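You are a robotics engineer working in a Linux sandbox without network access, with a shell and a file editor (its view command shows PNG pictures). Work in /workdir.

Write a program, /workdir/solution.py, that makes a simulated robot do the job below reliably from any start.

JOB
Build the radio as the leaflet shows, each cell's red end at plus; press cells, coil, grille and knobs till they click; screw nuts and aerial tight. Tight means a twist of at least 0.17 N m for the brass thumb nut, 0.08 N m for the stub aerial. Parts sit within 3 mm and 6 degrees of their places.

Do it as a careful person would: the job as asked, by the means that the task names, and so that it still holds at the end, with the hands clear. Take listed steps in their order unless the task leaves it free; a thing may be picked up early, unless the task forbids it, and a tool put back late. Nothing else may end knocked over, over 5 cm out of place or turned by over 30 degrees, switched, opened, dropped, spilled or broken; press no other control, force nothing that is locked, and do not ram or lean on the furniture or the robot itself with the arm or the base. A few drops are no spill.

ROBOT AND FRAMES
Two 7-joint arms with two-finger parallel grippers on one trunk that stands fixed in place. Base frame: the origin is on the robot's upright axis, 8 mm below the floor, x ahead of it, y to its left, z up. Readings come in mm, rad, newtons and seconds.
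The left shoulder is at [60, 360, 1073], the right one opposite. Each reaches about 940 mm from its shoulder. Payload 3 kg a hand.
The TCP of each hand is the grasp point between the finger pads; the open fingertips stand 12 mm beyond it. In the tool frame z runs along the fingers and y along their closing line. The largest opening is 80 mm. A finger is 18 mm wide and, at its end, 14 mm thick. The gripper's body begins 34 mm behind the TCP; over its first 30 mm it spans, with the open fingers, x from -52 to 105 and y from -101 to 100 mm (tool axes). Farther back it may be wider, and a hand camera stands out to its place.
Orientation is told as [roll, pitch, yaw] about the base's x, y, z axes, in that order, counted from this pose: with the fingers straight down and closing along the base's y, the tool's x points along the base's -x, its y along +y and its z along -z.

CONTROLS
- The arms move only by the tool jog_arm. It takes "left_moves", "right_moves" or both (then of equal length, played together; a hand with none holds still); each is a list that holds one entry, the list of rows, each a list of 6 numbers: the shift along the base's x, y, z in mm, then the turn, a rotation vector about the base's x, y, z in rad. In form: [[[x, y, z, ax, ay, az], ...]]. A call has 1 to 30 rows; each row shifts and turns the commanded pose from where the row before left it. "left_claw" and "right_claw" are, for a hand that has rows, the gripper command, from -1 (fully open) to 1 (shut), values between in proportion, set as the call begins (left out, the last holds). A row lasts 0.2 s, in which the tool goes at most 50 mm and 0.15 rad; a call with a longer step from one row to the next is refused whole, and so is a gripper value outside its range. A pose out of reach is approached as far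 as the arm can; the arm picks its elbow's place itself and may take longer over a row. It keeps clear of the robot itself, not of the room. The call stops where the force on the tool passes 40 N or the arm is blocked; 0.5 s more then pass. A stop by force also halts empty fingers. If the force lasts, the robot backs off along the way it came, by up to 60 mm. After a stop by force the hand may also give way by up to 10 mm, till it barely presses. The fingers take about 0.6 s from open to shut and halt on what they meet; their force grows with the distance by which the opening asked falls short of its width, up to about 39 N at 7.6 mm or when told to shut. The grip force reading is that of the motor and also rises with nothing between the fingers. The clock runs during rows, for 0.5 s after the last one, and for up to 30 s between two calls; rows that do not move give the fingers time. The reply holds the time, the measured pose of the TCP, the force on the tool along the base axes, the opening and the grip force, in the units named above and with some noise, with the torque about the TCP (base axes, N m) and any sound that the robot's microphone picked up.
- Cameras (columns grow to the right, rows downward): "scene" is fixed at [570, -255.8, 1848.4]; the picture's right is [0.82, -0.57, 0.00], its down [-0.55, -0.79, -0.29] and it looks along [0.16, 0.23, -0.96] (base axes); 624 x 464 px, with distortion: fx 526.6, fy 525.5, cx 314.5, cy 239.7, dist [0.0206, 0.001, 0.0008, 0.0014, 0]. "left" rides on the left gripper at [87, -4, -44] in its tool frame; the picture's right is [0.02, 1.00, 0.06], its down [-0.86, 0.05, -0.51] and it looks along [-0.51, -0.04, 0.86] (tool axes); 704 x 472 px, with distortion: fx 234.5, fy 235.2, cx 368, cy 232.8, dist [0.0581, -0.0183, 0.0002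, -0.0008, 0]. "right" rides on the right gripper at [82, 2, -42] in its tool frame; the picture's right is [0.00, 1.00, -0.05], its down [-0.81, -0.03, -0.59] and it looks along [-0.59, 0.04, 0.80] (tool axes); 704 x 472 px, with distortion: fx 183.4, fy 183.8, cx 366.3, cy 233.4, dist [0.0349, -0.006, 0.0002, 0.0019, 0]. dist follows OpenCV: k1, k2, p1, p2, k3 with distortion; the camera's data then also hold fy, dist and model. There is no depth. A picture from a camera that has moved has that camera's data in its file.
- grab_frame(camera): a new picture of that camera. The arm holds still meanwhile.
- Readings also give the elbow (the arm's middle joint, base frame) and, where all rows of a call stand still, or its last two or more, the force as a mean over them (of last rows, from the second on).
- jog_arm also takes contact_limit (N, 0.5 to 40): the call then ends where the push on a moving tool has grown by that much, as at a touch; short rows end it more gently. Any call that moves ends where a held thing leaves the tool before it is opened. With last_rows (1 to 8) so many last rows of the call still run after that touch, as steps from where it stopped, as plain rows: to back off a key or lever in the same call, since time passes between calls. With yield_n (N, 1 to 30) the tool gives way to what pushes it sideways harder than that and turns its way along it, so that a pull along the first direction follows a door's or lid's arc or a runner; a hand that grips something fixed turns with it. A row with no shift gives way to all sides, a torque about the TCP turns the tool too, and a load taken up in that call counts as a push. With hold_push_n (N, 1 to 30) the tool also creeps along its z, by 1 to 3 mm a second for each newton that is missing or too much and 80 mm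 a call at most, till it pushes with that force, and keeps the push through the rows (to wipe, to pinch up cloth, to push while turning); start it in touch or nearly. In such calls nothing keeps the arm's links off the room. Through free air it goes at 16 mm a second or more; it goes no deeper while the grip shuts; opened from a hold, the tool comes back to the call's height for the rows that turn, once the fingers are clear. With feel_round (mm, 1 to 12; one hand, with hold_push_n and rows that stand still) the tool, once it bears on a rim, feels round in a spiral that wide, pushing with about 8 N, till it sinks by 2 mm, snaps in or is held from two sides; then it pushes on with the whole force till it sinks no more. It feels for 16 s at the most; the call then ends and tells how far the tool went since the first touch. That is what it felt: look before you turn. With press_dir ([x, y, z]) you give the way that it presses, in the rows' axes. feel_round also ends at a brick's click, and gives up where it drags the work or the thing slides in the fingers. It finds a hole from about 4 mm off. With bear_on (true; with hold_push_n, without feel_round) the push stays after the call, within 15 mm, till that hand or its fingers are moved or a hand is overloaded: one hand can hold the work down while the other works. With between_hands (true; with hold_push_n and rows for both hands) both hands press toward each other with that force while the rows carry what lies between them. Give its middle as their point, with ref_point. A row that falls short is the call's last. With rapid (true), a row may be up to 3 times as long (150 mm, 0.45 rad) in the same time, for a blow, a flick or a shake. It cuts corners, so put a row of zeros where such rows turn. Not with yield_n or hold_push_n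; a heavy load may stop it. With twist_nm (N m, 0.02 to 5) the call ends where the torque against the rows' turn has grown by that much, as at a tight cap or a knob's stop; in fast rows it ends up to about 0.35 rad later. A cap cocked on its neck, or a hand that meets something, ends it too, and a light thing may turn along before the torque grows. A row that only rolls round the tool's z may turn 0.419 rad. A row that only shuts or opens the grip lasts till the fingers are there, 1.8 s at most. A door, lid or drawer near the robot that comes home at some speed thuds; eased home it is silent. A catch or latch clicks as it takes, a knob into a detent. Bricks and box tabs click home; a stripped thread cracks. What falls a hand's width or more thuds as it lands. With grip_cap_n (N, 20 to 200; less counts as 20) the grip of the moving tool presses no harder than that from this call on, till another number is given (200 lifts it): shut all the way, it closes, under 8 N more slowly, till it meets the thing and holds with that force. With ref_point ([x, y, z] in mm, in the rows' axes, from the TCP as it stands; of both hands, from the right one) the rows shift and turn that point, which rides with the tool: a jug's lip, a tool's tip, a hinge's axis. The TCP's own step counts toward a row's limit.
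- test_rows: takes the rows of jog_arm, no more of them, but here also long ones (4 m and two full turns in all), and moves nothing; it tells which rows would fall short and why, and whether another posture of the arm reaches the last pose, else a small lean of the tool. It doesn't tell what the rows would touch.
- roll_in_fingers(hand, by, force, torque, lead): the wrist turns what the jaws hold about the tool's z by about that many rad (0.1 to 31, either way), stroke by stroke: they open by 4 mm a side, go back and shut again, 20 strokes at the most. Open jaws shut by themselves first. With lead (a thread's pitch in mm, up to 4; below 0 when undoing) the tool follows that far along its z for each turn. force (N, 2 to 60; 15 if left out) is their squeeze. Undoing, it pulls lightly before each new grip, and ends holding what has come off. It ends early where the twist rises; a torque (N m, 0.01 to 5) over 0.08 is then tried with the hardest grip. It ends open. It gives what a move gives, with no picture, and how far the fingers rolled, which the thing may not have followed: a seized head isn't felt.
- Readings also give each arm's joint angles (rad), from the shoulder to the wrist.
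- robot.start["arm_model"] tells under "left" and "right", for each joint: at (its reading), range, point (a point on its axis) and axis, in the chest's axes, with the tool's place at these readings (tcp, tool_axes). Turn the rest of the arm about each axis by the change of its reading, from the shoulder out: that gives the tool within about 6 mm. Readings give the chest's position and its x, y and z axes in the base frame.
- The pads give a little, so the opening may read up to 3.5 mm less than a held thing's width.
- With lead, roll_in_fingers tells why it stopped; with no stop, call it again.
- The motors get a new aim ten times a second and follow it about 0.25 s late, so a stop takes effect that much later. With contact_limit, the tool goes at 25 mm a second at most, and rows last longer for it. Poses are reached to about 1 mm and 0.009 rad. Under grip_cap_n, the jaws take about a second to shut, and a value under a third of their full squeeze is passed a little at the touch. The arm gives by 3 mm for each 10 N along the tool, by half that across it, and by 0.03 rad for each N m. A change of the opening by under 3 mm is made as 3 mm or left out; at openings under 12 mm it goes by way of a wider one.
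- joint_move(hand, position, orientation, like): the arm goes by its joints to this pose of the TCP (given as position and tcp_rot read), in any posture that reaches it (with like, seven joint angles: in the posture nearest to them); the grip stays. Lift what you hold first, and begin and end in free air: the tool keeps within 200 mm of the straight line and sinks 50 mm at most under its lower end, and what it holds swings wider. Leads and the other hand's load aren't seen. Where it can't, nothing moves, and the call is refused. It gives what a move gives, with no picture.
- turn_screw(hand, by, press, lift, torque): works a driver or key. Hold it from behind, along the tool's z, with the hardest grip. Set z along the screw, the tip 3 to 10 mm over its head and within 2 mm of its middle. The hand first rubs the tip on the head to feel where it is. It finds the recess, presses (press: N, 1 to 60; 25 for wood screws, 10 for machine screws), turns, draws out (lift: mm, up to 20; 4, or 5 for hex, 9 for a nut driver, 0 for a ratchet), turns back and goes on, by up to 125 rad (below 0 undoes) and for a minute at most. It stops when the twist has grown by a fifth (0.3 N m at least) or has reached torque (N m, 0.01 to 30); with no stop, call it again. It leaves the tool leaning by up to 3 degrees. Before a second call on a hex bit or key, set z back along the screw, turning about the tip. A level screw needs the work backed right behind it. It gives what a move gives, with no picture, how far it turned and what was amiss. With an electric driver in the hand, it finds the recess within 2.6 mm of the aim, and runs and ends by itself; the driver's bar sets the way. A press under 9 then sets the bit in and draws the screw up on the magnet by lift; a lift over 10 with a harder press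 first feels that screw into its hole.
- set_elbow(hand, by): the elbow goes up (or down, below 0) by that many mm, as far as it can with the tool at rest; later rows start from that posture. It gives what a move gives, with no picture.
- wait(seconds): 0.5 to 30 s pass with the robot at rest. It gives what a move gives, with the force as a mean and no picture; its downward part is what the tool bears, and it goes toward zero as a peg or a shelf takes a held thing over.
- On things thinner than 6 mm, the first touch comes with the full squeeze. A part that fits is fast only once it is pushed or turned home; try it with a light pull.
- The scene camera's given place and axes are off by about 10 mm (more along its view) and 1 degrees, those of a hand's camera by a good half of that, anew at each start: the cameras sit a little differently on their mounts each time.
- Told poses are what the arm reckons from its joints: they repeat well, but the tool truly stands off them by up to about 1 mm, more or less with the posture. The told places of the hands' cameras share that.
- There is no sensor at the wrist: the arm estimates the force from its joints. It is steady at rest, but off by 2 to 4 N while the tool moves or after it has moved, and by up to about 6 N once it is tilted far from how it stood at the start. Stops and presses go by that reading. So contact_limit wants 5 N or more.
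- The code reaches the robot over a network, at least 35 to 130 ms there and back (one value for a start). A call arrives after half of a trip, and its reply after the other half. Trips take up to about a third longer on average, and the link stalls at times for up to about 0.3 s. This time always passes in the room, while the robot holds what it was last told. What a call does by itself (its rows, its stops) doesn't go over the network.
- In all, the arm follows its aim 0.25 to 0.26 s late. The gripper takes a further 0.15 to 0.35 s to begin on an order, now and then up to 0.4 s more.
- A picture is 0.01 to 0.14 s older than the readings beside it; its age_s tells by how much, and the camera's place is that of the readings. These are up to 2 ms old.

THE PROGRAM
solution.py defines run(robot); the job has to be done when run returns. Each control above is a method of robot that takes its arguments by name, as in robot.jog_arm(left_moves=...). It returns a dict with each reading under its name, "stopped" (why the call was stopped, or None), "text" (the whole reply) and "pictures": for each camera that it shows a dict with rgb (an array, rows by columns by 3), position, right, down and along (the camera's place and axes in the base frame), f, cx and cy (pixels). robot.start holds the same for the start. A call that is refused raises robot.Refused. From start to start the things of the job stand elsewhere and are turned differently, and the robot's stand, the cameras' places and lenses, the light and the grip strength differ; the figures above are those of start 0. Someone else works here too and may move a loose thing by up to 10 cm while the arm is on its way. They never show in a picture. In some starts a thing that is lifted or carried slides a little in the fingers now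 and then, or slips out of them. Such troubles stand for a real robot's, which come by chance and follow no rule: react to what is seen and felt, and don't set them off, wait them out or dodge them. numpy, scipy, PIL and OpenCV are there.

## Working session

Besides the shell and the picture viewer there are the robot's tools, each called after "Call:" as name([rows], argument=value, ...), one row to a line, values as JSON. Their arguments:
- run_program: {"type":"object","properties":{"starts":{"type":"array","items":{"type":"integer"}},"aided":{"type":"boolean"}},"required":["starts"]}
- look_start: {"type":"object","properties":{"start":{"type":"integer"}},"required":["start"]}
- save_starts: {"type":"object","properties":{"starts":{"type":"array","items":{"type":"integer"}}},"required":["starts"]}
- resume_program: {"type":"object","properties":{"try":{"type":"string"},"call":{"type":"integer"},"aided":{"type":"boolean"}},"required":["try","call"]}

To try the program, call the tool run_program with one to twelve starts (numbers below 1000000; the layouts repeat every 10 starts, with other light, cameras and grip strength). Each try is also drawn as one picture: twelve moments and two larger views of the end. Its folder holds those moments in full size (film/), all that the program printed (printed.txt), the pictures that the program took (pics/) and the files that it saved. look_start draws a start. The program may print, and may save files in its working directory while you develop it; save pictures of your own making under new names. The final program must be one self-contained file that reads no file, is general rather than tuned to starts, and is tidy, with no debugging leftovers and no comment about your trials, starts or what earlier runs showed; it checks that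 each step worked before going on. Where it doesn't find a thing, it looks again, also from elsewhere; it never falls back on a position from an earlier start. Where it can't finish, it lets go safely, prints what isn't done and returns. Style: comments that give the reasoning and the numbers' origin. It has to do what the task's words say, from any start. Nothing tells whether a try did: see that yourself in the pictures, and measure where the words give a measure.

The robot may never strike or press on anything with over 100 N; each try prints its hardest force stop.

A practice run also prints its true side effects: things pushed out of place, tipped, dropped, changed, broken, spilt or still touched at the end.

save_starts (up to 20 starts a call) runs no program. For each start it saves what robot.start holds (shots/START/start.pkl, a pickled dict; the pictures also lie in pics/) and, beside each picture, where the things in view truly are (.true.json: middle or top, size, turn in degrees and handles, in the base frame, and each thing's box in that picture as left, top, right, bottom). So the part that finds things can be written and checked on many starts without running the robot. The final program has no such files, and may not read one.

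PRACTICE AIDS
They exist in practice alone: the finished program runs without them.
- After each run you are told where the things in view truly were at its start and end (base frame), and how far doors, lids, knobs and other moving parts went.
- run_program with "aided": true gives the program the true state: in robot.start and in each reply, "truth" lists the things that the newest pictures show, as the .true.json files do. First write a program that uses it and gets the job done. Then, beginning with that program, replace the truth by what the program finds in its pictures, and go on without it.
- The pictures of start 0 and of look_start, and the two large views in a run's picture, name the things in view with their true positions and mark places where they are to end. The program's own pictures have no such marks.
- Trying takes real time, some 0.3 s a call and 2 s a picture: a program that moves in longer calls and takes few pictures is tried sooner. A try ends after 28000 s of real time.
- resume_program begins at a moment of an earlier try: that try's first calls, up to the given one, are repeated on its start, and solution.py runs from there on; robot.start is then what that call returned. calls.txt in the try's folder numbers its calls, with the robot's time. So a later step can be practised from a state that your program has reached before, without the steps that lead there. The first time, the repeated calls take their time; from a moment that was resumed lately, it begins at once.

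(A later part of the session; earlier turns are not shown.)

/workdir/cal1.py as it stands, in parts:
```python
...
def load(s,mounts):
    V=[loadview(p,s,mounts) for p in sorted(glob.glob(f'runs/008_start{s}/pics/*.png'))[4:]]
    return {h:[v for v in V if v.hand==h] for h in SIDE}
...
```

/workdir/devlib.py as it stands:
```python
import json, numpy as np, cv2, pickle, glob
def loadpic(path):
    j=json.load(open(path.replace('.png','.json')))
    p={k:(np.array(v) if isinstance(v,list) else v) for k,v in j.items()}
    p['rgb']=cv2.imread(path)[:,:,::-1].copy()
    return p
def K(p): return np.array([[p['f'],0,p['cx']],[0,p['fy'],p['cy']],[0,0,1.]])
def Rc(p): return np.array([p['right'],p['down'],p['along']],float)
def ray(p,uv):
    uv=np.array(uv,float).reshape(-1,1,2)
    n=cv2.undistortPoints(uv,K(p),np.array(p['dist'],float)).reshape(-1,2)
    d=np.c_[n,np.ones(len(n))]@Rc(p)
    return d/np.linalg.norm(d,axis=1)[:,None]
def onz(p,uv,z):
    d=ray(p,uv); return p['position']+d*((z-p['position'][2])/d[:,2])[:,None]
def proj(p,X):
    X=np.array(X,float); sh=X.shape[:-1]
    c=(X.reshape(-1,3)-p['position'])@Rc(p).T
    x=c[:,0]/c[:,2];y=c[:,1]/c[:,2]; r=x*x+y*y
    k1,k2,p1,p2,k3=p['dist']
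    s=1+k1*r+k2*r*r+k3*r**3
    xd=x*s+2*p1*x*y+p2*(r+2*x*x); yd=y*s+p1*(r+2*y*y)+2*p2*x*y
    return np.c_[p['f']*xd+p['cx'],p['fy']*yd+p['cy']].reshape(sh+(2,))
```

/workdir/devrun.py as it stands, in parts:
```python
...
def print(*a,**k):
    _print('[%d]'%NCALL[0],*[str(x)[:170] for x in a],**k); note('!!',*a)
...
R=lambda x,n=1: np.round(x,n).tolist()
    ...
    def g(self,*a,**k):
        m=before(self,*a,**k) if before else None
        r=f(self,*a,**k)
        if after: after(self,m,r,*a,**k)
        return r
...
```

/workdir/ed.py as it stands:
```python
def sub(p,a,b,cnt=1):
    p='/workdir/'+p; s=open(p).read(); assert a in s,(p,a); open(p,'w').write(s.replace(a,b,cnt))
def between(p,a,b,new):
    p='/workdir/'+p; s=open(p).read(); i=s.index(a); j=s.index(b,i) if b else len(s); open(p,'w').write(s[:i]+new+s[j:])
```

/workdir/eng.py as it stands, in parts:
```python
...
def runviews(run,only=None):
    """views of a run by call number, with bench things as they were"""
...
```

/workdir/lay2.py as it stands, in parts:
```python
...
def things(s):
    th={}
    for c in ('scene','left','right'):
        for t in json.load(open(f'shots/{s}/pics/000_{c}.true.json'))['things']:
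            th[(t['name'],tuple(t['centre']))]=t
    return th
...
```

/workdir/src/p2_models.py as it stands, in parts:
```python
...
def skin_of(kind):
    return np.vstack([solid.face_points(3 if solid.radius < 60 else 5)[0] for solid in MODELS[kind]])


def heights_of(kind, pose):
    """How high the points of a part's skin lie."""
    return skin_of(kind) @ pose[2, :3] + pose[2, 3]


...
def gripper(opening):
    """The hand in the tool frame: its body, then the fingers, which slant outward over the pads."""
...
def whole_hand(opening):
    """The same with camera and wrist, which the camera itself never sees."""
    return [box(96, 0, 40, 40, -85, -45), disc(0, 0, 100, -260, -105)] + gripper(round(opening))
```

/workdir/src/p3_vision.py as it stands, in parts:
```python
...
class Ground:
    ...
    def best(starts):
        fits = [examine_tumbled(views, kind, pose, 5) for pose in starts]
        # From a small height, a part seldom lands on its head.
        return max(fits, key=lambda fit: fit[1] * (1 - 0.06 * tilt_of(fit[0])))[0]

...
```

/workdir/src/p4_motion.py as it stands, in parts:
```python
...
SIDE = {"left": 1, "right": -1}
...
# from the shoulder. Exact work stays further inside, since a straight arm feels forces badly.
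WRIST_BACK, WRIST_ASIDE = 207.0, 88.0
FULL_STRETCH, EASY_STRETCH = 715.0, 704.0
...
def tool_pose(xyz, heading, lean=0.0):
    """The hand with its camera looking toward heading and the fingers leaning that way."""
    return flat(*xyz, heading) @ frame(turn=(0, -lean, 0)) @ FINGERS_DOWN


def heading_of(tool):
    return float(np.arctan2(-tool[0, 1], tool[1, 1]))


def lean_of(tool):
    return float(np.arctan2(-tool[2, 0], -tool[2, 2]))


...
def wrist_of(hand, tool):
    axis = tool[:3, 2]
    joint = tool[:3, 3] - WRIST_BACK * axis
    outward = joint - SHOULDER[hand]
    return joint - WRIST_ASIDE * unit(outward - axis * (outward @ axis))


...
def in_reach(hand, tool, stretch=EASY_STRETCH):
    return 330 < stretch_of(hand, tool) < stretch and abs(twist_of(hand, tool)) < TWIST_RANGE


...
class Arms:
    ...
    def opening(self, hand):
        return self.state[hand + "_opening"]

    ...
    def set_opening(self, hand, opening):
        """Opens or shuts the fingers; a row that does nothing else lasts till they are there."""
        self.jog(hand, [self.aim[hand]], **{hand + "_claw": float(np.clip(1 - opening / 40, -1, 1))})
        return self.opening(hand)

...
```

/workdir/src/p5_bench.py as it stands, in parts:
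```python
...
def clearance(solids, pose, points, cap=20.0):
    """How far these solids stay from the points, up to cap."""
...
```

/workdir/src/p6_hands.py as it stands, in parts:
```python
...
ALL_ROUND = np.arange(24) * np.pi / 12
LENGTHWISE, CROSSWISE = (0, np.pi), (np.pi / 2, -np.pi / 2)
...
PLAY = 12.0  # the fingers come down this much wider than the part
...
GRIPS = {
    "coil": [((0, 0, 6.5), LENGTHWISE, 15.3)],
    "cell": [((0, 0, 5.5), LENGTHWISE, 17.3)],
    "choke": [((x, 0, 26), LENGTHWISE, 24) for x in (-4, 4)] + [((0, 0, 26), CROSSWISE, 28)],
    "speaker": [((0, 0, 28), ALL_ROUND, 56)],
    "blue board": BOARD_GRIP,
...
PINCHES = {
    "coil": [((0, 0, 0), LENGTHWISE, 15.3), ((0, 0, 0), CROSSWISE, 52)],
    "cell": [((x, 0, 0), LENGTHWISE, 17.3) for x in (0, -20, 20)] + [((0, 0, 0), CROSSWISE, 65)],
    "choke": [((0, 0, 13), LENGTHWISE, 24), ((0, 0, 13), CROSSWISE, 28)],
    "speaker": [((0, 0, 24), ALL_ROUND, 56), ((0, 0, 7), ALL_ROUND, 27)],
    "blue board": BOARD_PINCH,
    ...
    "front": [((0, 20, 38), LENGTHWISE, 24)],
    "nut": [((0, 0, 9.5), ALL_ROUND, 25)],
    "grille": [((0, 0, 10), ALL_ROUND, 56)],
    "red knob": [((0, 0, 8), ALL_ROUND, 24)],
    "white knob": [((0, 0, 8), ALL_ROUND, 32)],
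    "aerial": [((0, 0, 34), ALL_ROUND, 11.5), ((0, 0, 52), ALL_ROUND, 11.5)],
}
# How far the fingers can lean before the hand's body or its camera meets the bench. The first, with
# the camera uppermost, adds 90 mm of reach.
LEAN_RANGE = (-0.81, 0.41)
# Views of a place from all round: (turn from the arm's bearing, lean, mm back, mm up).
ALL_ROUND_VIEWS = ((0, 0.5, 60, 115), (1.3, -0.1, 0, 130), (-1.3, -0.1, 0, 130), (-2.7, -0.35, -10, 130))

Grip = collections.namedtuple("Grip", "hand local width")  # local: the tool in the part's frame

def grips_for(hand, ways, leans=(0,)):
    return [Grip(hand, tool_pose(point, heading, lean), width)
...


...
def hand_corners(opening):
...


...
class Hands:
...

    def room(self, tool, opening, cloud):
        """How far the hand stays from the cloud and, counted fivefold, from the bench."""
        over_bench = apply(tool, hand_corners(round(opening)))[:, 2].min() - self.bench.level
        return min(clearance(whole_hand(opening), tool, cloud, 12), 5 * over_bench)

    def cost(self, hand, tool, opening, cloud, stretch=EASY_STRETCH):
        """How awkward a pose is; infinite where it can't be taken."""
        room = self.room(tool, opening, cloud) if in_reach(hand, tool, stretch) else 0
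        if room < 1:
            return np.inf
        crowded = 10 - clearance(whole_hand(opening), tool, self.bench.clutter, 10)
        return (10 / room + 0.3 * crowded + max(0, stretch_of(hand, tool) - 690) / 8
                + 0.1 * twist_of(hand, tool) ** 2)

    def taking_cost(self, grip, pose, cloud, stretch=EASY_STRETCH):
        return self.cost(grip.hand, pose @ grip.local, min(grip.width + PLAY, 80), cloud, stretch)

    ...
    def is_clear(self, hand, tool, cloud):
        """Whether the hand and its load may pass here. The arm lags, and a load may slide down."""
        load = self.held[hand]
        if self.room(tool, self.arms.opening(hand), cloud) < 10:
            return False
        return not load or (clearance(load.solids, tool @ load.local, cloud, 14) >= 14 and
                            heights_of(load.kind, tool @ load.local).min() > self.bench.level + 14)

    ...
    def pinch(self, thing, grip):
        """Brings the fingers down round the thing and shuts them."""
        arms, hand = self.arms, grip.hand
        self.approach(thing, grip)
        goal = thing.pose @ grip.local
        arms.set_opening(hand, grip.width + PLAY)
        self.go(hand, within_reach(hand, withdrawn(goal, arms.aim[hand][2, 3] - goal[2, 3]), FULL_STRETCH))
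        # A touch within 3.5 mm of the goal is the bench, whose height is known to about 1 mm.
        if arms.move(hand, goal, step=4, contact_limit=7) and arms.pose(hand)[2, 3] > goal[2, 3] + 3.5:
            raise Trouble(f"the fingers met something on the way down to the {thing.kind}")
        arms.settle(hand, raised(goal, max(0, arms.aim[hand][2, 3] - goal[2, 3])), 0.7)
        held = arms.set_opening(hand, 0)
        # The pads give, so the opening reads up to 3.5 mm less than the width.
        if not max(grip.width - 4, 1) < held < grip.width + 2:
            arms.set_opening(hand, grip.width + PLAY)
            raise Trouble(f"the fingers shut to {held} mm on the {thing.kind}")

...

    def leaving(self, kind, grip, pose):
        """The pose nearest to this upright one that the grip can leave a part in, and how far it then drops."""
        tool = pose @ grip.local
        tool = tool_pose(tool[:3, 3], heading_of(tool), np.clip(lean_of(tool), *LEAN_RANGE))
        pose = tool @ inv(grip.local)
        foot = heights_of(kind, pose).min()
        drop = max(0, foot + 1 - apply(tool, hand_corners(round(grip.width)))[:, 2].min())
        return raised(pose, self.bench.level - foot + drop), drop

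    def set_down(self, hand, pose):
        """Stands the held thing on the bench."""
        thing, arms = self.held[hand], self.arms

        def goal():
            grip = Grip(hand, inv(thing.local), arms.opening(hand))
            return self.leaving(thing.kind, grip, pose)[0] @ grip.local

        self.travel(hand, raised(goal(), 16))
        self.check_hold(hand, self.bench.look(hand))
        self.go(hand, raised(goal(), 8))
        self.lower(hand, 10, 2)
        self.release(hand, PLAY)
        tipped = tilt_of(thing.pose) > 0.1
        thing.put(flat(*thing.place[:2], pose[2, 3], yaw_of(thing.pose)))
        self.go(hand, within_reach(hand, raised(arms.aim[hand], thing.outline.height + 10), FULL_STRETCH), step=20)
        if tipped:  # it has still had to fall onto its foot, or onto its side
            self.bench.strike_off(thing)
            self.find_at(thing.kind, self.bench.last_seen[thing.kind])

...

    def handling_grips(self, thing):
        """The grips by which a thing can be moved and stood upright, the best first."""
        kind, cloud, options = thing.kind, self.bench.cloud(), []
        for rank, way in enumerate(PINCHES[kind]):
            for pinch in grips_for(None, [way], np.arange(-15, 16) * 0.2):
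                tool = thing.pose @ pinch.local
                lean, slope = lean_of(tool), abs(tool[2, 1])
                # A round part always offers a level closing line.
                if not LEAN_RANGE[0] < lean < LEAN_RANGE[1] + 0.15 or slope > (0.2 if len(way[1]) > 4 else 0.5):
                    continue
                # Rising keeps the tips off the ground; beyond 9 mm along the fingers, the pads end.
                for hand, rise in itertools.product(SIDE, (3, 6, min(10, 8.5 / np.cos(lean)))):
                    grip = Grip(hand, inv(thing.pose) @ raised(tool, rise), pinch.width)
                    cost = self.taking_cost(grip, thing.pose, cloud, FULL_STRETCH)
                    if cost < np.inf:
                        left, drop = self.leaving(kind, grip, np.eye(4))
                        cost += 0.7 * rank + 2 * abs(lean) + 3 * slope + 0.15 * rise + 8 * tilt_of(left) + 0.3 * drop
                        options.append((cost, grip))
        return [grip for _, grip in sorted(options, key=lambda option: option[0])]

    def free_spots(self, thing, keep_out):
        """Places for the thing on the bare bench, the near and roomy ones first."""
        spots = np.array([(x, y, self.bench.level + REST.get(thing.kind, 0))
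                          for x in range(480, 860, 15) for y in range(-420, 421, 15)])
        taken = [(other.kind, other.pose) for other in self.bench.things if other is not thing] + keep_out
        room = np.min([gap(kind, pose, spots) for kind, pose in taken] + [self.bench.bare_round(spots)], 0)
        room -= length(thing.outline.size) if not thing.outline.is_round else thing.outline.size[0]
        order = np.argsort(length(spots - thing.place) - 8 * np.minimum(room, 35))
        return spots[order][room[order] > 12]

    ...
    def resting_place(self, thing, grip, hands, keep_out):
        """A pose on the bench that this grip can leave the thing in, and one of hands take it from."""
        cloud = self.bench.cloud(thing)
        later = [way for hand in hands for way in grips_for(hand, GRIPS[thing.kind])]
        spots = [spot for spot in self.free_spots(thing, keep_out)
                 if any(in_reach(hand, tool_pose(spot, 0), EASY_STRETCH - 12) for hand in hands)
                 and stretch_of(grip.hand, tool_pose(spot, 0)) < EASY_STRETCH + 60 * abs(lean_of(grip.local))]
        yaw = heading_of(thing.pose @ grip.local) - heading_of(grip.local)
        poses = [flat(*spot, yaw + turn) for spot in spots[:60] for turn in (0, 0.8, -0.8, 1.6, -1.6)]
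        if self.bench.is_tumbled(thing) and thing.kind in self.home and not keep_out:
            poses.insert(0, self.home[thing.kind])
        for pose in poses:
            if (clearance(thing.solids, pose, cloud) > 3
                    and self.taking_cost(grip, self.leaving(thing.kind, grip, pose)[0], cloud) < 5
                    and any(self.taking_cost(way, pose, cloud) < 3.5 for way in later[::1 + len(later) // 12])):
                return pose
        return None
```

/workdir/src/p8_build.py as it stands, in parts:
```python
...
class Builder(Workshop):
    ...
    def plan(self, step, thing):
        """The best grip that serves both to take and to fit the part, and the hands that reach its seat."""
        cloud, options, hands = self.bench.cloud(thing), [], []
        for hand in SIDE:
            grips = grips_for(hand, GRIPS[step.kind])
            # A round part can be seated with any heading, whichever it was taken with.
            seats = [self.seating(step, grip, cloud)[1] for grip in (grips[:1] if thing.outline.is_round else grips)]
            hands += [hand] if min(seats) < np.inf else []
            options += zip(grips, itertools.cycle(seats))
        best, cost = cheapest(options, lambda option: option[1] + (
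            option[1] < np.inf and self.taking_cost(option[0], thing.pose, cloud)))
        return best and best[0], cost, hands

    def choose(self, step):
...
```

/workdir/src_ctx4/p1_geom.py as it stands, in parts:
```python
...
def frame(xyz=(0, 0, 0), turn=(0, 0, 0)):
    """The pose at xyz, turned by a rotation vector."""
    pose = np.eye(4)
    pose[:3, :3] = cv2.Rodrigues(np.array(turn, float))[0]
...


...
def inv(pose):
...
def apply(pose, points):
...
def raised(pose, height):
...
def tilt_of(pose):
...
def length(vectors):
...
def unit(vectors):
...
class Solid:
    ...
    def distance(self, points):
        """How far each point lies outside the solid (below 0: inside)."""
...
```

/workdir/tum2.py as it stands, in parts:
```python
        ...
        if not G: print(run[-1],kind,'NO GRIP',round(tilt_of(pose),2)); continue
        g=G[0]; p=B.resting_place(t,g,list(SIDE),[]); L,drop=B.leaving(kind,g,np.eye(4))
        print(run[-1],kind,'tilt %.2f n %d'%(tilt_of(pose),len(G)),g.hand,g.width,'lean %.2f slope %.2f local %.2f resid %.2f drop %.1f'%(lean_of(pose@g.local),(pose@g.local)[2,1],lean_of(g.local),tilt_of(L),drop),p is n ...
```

```bash
cd /workdir && python3 - <<'E'
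from ed import *
P='src/p6_hands.py'
between(P,"# How far the fingers can lean","# Views of a place","""# Leaning outward by 0.8 rad, the fingers reach 90 mm further. Beyond 1 rad the wrist meets the bench.
STEEPEST = 1.01
""")
sub(P,'Grip = collections.namedtuple("Grip", "hand local width")  # local: the tool in the part\'s frame','Grip = collections.namedtuple("Grip", "hand local width play", defaults=[PLAY])  # local: the tool in the part\'s frame')
sub(P,'[((x, 0, 0), LENGTHWISE, 17.3) for x in (0, -20, 20)] + [((0, 0, 0), CROSSWISE, 65)]','[((x, 0, 0), LENGTHWISE, 17.3) for x in range(-28, 29, 4)] + [((0, 0, 0), CROSSWISE, 65)]')
between(P,"    def room(","    def cost(",'''    def room(self, hand, tool, opening, cloud):
        """How far the hand stays from the cloud and, counted fivefold, from the bench."""
        over_bench = apply(tool, hand_corners(round(opening)))[:, 2].min() - self.bench.level
        room = min(clearance(whole_hand(opening), tool, cloud, 12), 5 * over_bench)
        if room > 0 and tool[2, 2] > -0.95:  # a leaning hand brings the wrist's housing down
            wrist = wrist_of(hand, tool)
            for middle in wrist + np.outer((-45, 0, 45), unit(np.cross(tool[:3, 2], wrist - tool[:3, 3]))):
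                room = min(room, length(cloud - middle).min(initial=middle[2] - self.bench.level) - WRIST_RADIUS)
        return room

''')
sub('src/p4_motion.py',"WRIST_BACK, WRIST_ASIDE = 207.0, 88.0","WRIST_BACK, WRIST_ASIDE, WRIST_RADIUS = 207.0, 88.0, 55.0")
sub(P,"room = self.room(tool, opening, cloud) if","room = self.room(hand, tool, opening, cloud) if")
sub(P,"if self.room(tool, self.arms.opening(hand), cloud) < 10","if self.room(hand, tool, self.arms.opening(hand), cloud) < 10")
sub(P,"min(grip.width + PLAY, 80)","min(grip.width + grip.play, 80)")
sub(P,"arms.set_opening(hand, grip.width + PLAY)","arms.set_opening(hand, grip.width + grip.play)",2)
between(P,"    def leaving(","    def set_down(",'''    def leaving(self, kind, grip, upright):
        """The pose nearest to this upright one that the grip can leave a part in, at most 3 mm over the bench."""
        wanted = upright @ grip.local
        for lean in np.linspace(np.clip(lean_of(wanted), -STEEPEST, STEEPEST), 0, 15):
            tool = tool_pose(wanted[:3, 3], heading_of(wanted), lean)
            pose = tool @ inv(grip.local)
            foot = heights_of(kind, pose).min()
            drop = max(0, foot + 1.5 - apply(tool, hand_corners(round(grip.width)))[:, 2].min())
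            if drop < 3:
                break
        return raised(pose, self.bench.level - foot + drop)

''')
sub(P,"self.leaving(thing.kind, grip, pose)[0] @ grip.local","self.leaving(thing.kind, grip, pose) @ grip.local")
between(P,"    def handling_grips(","    def free_spots(",'''    def handling_grips(self, thing):
        """Grips by which a thing can be moved and stood upright, or more nearly so; the best first."""
        kind, cloud, options, found = thing.kind, self.bench.cloud(), [], []
        for point, headings, width in PINCHES[kind]:
            for pinch in grips_for(None, [(point, headings, width)], np.arange(-31, 32) * 0.1):
                tool = thing.pose @ pinch.local
                lean, slope = lean_of(tool), abs(tool[2, 1])
                # A round part always offers a level closing line.
                if abs(lean) > STEEPEST or slope > (0.2 if len(headings) > 4 else 0.6):
                    continue
                cost = (2 * abs(lean) + 3 * slope + 6 * max(0, abs(lean_of(pinch.local) + 0.2) - 0.7)
                        + length(point - thing.outline.middle) / 15 + (width != GRIPS[kind][0][2]))
                # Rising keeps the tips off the ground; 2 mm short of the tips, the pads still hold.
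                for hand, rise, play in itertools.product(SIDE, (3, 6, 8, 10), (PLAY, 5)):
                    if in_reach(hand, raised(tool, rise), FULL_STRETCH):
                        options.append((cost + 0.025 * rise ** 2 + 1.5 * (play < PLAY),
                                        Grip(hand, inv(thing.pose) @ raised(tool, rise), width, play)))
        for cost, grip in sorted(options, key=lambda option: option[0]):
            if sum(other.hand == grip.hand for _, other in found) < 25:
                cost += 0.5 * self.taking_cost(grip, thing.pose, cloud, FULL_STRETCH)
                tilt = tilt_of(self.leaving(kind, grip, np.eye(4))) if cost < np.inf else np.inf
                if tilt < max(0.5, tilt_of(thing.pose) - 0.8):
                    found.append((cost + 8 * tilt, grip))
        return [grip for _, grip in sorted(found, key=lambda option: option[0])]

''')
sub(P,"self.taking_cost(grip, self.leaving(thing.kind, grip, pose)[0], cloud) < 5","self.taking_cost(grip._replace(play=PLAY), self.leaving(thing.kind, grip, pose), cloud) < 5")
sub('tum2.py',"L,drop=B.leaving(kind,g,np.eye(4))","L=B.leaving(kind,g,np.eye(4)); drop=g.play")
sub('tum2.py',"drop %.1f","play %.1f")
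E
timeout 550 python3 -u tum2.py
```

```text
2 cell NO GRIP 0.01
2 choke NO GRIP 2.01
2 green board tilt 0.27 n 50 left 18 lean 0.04 slope 0.04 local 0.30 resid 0.00 play 12.0 [615. 210.] t 0.5 0.0
2 blue board tilt 0.54 n 50 left 18 lean -0.16 slope 0.00 local -0.70 resid 0.00 play 12.0 [615. 210.] t 0.5 0.0
2 nut NO GRIP 0.98
2 red knob tilt 0.36 n 50 left 24 lean -0.24 slope -0.03 local -0.60 resid 0.00 play 12.0 [ 630. -180.] t 1.0 0.0
2 aerial NO GRIP 1.68
4 cell NO GRIP 0.01
4 choke tilt 0.01 n 50 left 24 lean 0.00 slope 0.01 local 0.00 resid 0.00 play 12.0 [615. 105.] t 0.3 0.1
4 speaker tilt 0.09 n 50 left 56 lean -0.03 slope -0.05 local -0.10 resid 0.00 play 12.0 [630. 120.] t 0.9 0.0
4 green board tilt 0.00 n 50 right 18 lean 0.00 slope 0.00 local -0.00 resid 0.00 play 12.0 [ 720. -240.] t 0.6 0.0
4 blue board tilt 0.38 n 50 right 6 lean -0.08 slope -0.05 local 0.30 resid 0.00 play 12.0 [ 720. -240.] t 0.6 0.0
4 red knob tilt 1.56 n 2 left 24 lean -0.76 slope 0.04 local 0.80 resid 0.34 play 12.0 [630. 105.] t 1.6 0.0
4 aerial tilt 1.62 n 25 right 11.5 lean -0.92 slope -0.01 local 0.70 resid 0.00 play 12.0 [ 705. -225.] t 1.7 0.1
4 grille tilt 0.46 n 50 right 56 lean -0.04 slope 0.02 local -0.50 resid 0.04 play 12.0 [615. 135.] t 0.4 0.1
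6 coil tilt 0.01 n 50 right 52 lean -0.10 slope -0.01 local -0.10 resid 0.00 play 12.0 [ 540. -120.] t 2.1 0.0
6 cell tilt 0.02 n 50 right 17.3 lean 0.02 slope -0.00 local -0.00 resid 0.00 play 12.0 [615. 180.] t 2.2 0.0
6 choke tilt 1.10 n 33 right 24 lean 0.20 slope 0.00 local -0.90 resid 0.00 play 12.0 [630. 165.] t 1.3 0.0
6 speaker tilt 0.54 n 50 left 56 lean 0.03 slope 0.10 local -0.50 resid 0.00 play 12.0 [765. 135.] t 0.5 0.0
6 blue board tilt 0.48 n 50 left 18 lean 0.03 slope 0.22 local -0.40 resid 0.00 play 12.0 [615. 180.] t 0.8 0.0
6 nut tilt 0.55 n 50 left 25 lean -0.36 slope -0.11 local -0.90 resid 0.00 play 12.0 [ 540. -120.] t 4.4 0.1
6 red knob NO GRIP 0.2
6 aerial tilt 1.40 n 25 right 11.5 lean 0.20 slope -0.02 local -1.20 resid 0.19 play 12.0 [ 570. -135.] t 1.9 0.0
6 grille tilt 1.15 n 50 left 56 lean -0.94 slope -0.08 local 0.20 resid 0.00 play 5.0 [585. 165.] t 3.2 0.0
```

```bash
cd /workdir && cat > t.py <<'E'
from eng import *; import eng,pickle
C=pickle.load(open('tumcache.pkl','rb'))
for run,kind in (('021_start2','cell'),('021_start4','cell'),('021_start2','choke'),('021_start2','aerial')):
    ns=[d for d in pickle.load(open(f'runs/{run}/drops.pkl','rb')) if d[0]==kind][0][2]; v=runviews(run,ns[:1])[ns[0]]
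    pose=C[run,kind][0]; back=v.things[0].pose; L=inv(back)@pose
    print(run,kind,'in shell',np.round(L[:3,3]),'x',np.round(L[:3,0],2),'y',np.round(L[:3,1],2),'z',np.round(L[:3,2],2))
    cloud=np.vstack([apply(t.pose,skin_of(t.kind)) for t in v.things]); R=[]
    for point,headings,width in PINCHES[kind]:
        for g in grips_for(None,[(point,headings,width)],np.arange(-31,32)*.1):
            tool=raised(pose@g.local,10)
            if abs(lean_of(tool))>.9 or abs(tool[2,1])>(.2 if len(headings)>4 else .6): continue
            loc=apply(inv(tool),cloud); loc2=loc[length(loc)<170]; d=[s.distance(loc2) for s in whole_hand(width+5)]; i=np.argmin([x.min() for x in d])
            R.append((round(d[i].min(),1),point,width,round(lean_of(tool),2),round(lean_of(g.local),2),int(i),np.round(apply(inv(back)@tool,loc2[d[i].argmin()])).tolist()))
    R.sort(key=lambda r:-r[0])
    for r in R[:4]: print('  ',r)
E
python3 t.py
```

```text
021_start2 cell in shell [-53.  30.  12.] x [ 1.   -0.    0.01] y [0. 1. 0.] z [-0.01  0.    1.  ]
   (np.float64(-0.5), (0, 0, 0), 65, -0.1, -0.1, 5, [-14.0, 38.0, 22.0])
   (np.float64(-0.5), (0, 0, 0), 65, 0.0, -0.0, 5, [-14.0, 38.0, 11.0])
   (np.float64(-0.5), (0, 0, 0), 65, 0.0, -0.0, 8, [-14.0, 38.0, 11.0])
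   (np.float64(-0.5), (0, 0, 0), 65, 0.1, 0.1, 8, [-14.0, 38.0, 22.0])
021_start4 cell in shell [18. 18. 12.] x [0.24 0.97 0.01] y [-0.97  0.24  0.  ] z [-0.   -0.01  1.  ]
   (np.float64(-0.3), (0, 0, 0), 65, -0.7, -0.7, 8, [27.0, 66.0, 12.0])
   (np.float64(-0.3), (0, 0, 0), 65, -0.6, -0.6, 8, [27.0, 66.0, 12.0])
   (np.float64(-0.3), (0, 0, 0), 65, -0.5, -0.5, 8, [27.0, 66.0, 12.0])
   (np.float64(-0.5), (0, 0, 0), 65, 0.2, 0.2, 5, [22.0, 66.0, 12.0])
021_start2 choke in shell [70. 31. 26.] x [-0.09 -0.41 -0.91] y [-0.98  0.21 -0.  ] z [ 0.19  0.89 -0.42]
   (np.float64(-3.9), (0, 0, 13), 24, -0.89, -2.9, 5, [54.0, 48.0, 22.0])
   (np.float64(-3.9), (0, 0, 13), 24, -0.79, -2.8, 5, [54.0, 48.0, 22.0])
   (np.float64(-3.9), (0, 0, 13), 24, -0.69, -2.7, 5, [54.0, 48.0, 22.0])
   (np.float64(-4.0), (0, 0, 13), 24, -0.01, 2.0, 8, [53.0, 46.0, 22.0])
021_start2 aerial in shell [150. -25.  12.] x [-0.04 -0.1  -0.99] y [-0.89  0.46 -0.02] z [ 0.46  0.88 -0.11]
   (np.float64(9.4), (0, 0, 34), 11.5, -0.52, -2.2, 2, [100.0, 50.0, 55.0])
   (np.float64(7.8), (0, 0, 34), 11.5, -0.62, -2.3, 4, [118.0, -49.0, 15.0])
   (np.float64(5.5), (0, 0, 34), 11.5, 0.42, 2.1, 2, [100.0, 50.0, 55.0])
   (np.float64(5.5), (0, 0, 34), 11.5, -0.42, -2.1, 2, [100.0, 50.0, 55.0])
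```

```bash
cd /workdir && python3 - <<'E'
from ed import *
P='src/p6_hands.py'
sub(P,'''    "choke": [((0, 0, 13), LENGTHWISE, 24), ((0, 0, 13), CROSSWISE, 28)],
''','''    "choke": [way for side in (-7, 0, 7) for z in (6, 13, 19)
              for way in (((side, 0, z), LENGTHWISE, 24), ((0, side, z), CROSSWISE, 28))],
''')
sub(P,'[((0, 0, 9.5), ALL_ROUND, 25)]','[((0, 0, z), ALL_ROUND, 25) for z in (8, 12)]')
sub(P,'[((0, 0, 8), ALL_ROUND, 24)]','[((0, 0, z), ALL_ROUND, 23.5) for z in (7, 13)]')
sub(P,'[((0, 0, 8), ALL_ROUND, 32)]','[((0, 0, z), ALL_ROUND, 31.5) for z in (7, 13)]')
sub(P,'range(-28, 29, 4)','range(-24, 25, 8)')
sub(P,'''        room = min(clearance(whole_hand(opening), tool, cloud, 12), 5 * over_bench)
''','''        room = clearance(whole_hand(opening), tool, cloud, min(12, 5 * over_bench)) if over_bench > 0 else 0
''')
between(P,"                        + length(point - thing.outline.middle)","    def free_spots(",'''                        + length(point - thing.outline.middle) / 15 + (abs(width - GRIPS[kind][0][2]) > 5))
                hands = [hand for hand in SIDE if in_reach(hand, raised(tool, 10), FULL_STRETCH + 4)]
                # Rising keeps the tips off the ground; 2 mm short of the tips, the pads still hold.
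                for rise, aside in itertools.product((3, 7, 10), (0, -5, 5)):
                    local = inv(thing.pose) @ raised(tool, rise) @ frame((aside, 0, 0))
                    if abs(apply(inv(local), point)[0]) < 7.5:
                        options += [(cost + 0.025 * rise ** 2 + 0.3 * abs(aside) + 1.5 * (play < PLAY),
                                     Grip(hand, local, width, play)) for hand in hands for play in (PLAY, 4)]
        near, enough = cloud[length(cloud - apply(thing.pose, thing.outline.middle)) < 60], collections.Counter()
        for cost, grip in sorted(options, key=lambda option: option[0]):
            if enough[grip.hand] < 25 and clearance(
                    gripper(round(grip.width + grip.play)), thing.pose @ grip.local, near, 1) > 0:
                cost += 0.5 * self.taking_cost(grip, thing.pose, cloud, FULL_STRETCH)
                if cost < np.inf:
                    tilt = tilt_of(self.leaving(kind, grip, np.eye(4)))
                    found.append((cost + 8 * tilt, grip))
                    enough[grip.hand] += 1 if tilt < 0.4 else 0.1
        return [grip for _, grip in sorted(found, key=lambda option: option[0])]

''')
sub(P,"        if room < 1:\n            return np.inf","        if room < 0.1:\n            return np.inf")
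sub(P,"return (10 / room +","return (12 / (room + 0.5) +")
sub(P,'''            if (clearance(thing.solids, pose, cloud) > 3
                    and self.taking_cost(grip._replace(play=PLAY), self.leaving(thing.kind, grip, pose), cloud) < 5
''','''            left = self.leaving(thing.kind, grip, pose)
            if (clearance(thing.solids, left, cloud) > 3 and self.taking_cost(grip._replace(play=PLAY), left, cloud) < 5
''')
sub('src/p8_build.py',"        return best and best[0], cost, hands\n","        # A part with hardly room for the fingers beside it is better moved first.\n        return best[0] if best and cost - best[1] < 8 else None, cost, hands\n")
E
timeout 550 python3 -u tum2.py | cut -c1-120 | grep -v "resid 0.00 play 12"; ./build.sh devrun.py
```

```text
2 cell tilt 0.01 n 50 right 65 lean -0.00 slope -0.01 local -0.00 resid 0.00 play 4.0 [600. 195.] t 4.2 0.1
2 choke tilt 2.01 n 244 right 24 lean 0.21 slope 0.00 local -1.80 resid 0.79 play 12.0 [ 720. -150.] t 8.1 0.1
2 nut tilt 0.98 n 32 left 25 lean -0.12 slope 0.12 local -1.10 resid 0.09 play 12.0 [ 675. -165.] t 1.9 0.2
2 aerial tilt 1.68 n 120 right 11.5 lean -0.48 slope -0.02 local 1.20 resid 0.41 play 12.0 [ 675. -165.] t 2.7 0.1
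4 cell NO GRIP 0.01
4 red knob tilt 1.56 n 88 right 23.5 lean 0.46 slope -0.04 local -1.10 resid 0.16 play 12.0 [630. 105.] t 1.0 0.0
4 grille tilt 0.46 n 50 right 56 lean -0.04 slope 0.02 local -0.50 resid 0.04 play 12.0 [615. 135.] t 0.3 0.1
6 aerial tilt 1.40 n 38 right 11.5 lean 0.20 slope -0.02 local -1.20 resid 0.19 play 12.0 [ 570. -135.] t 1.0 0.1
6 grille tilt 1.15 n 50 left 56 lean -0.84 slope -0.08 local 0.30 resid 0.00 play 4.0 [585. 165.] t 1.2 0.0
```

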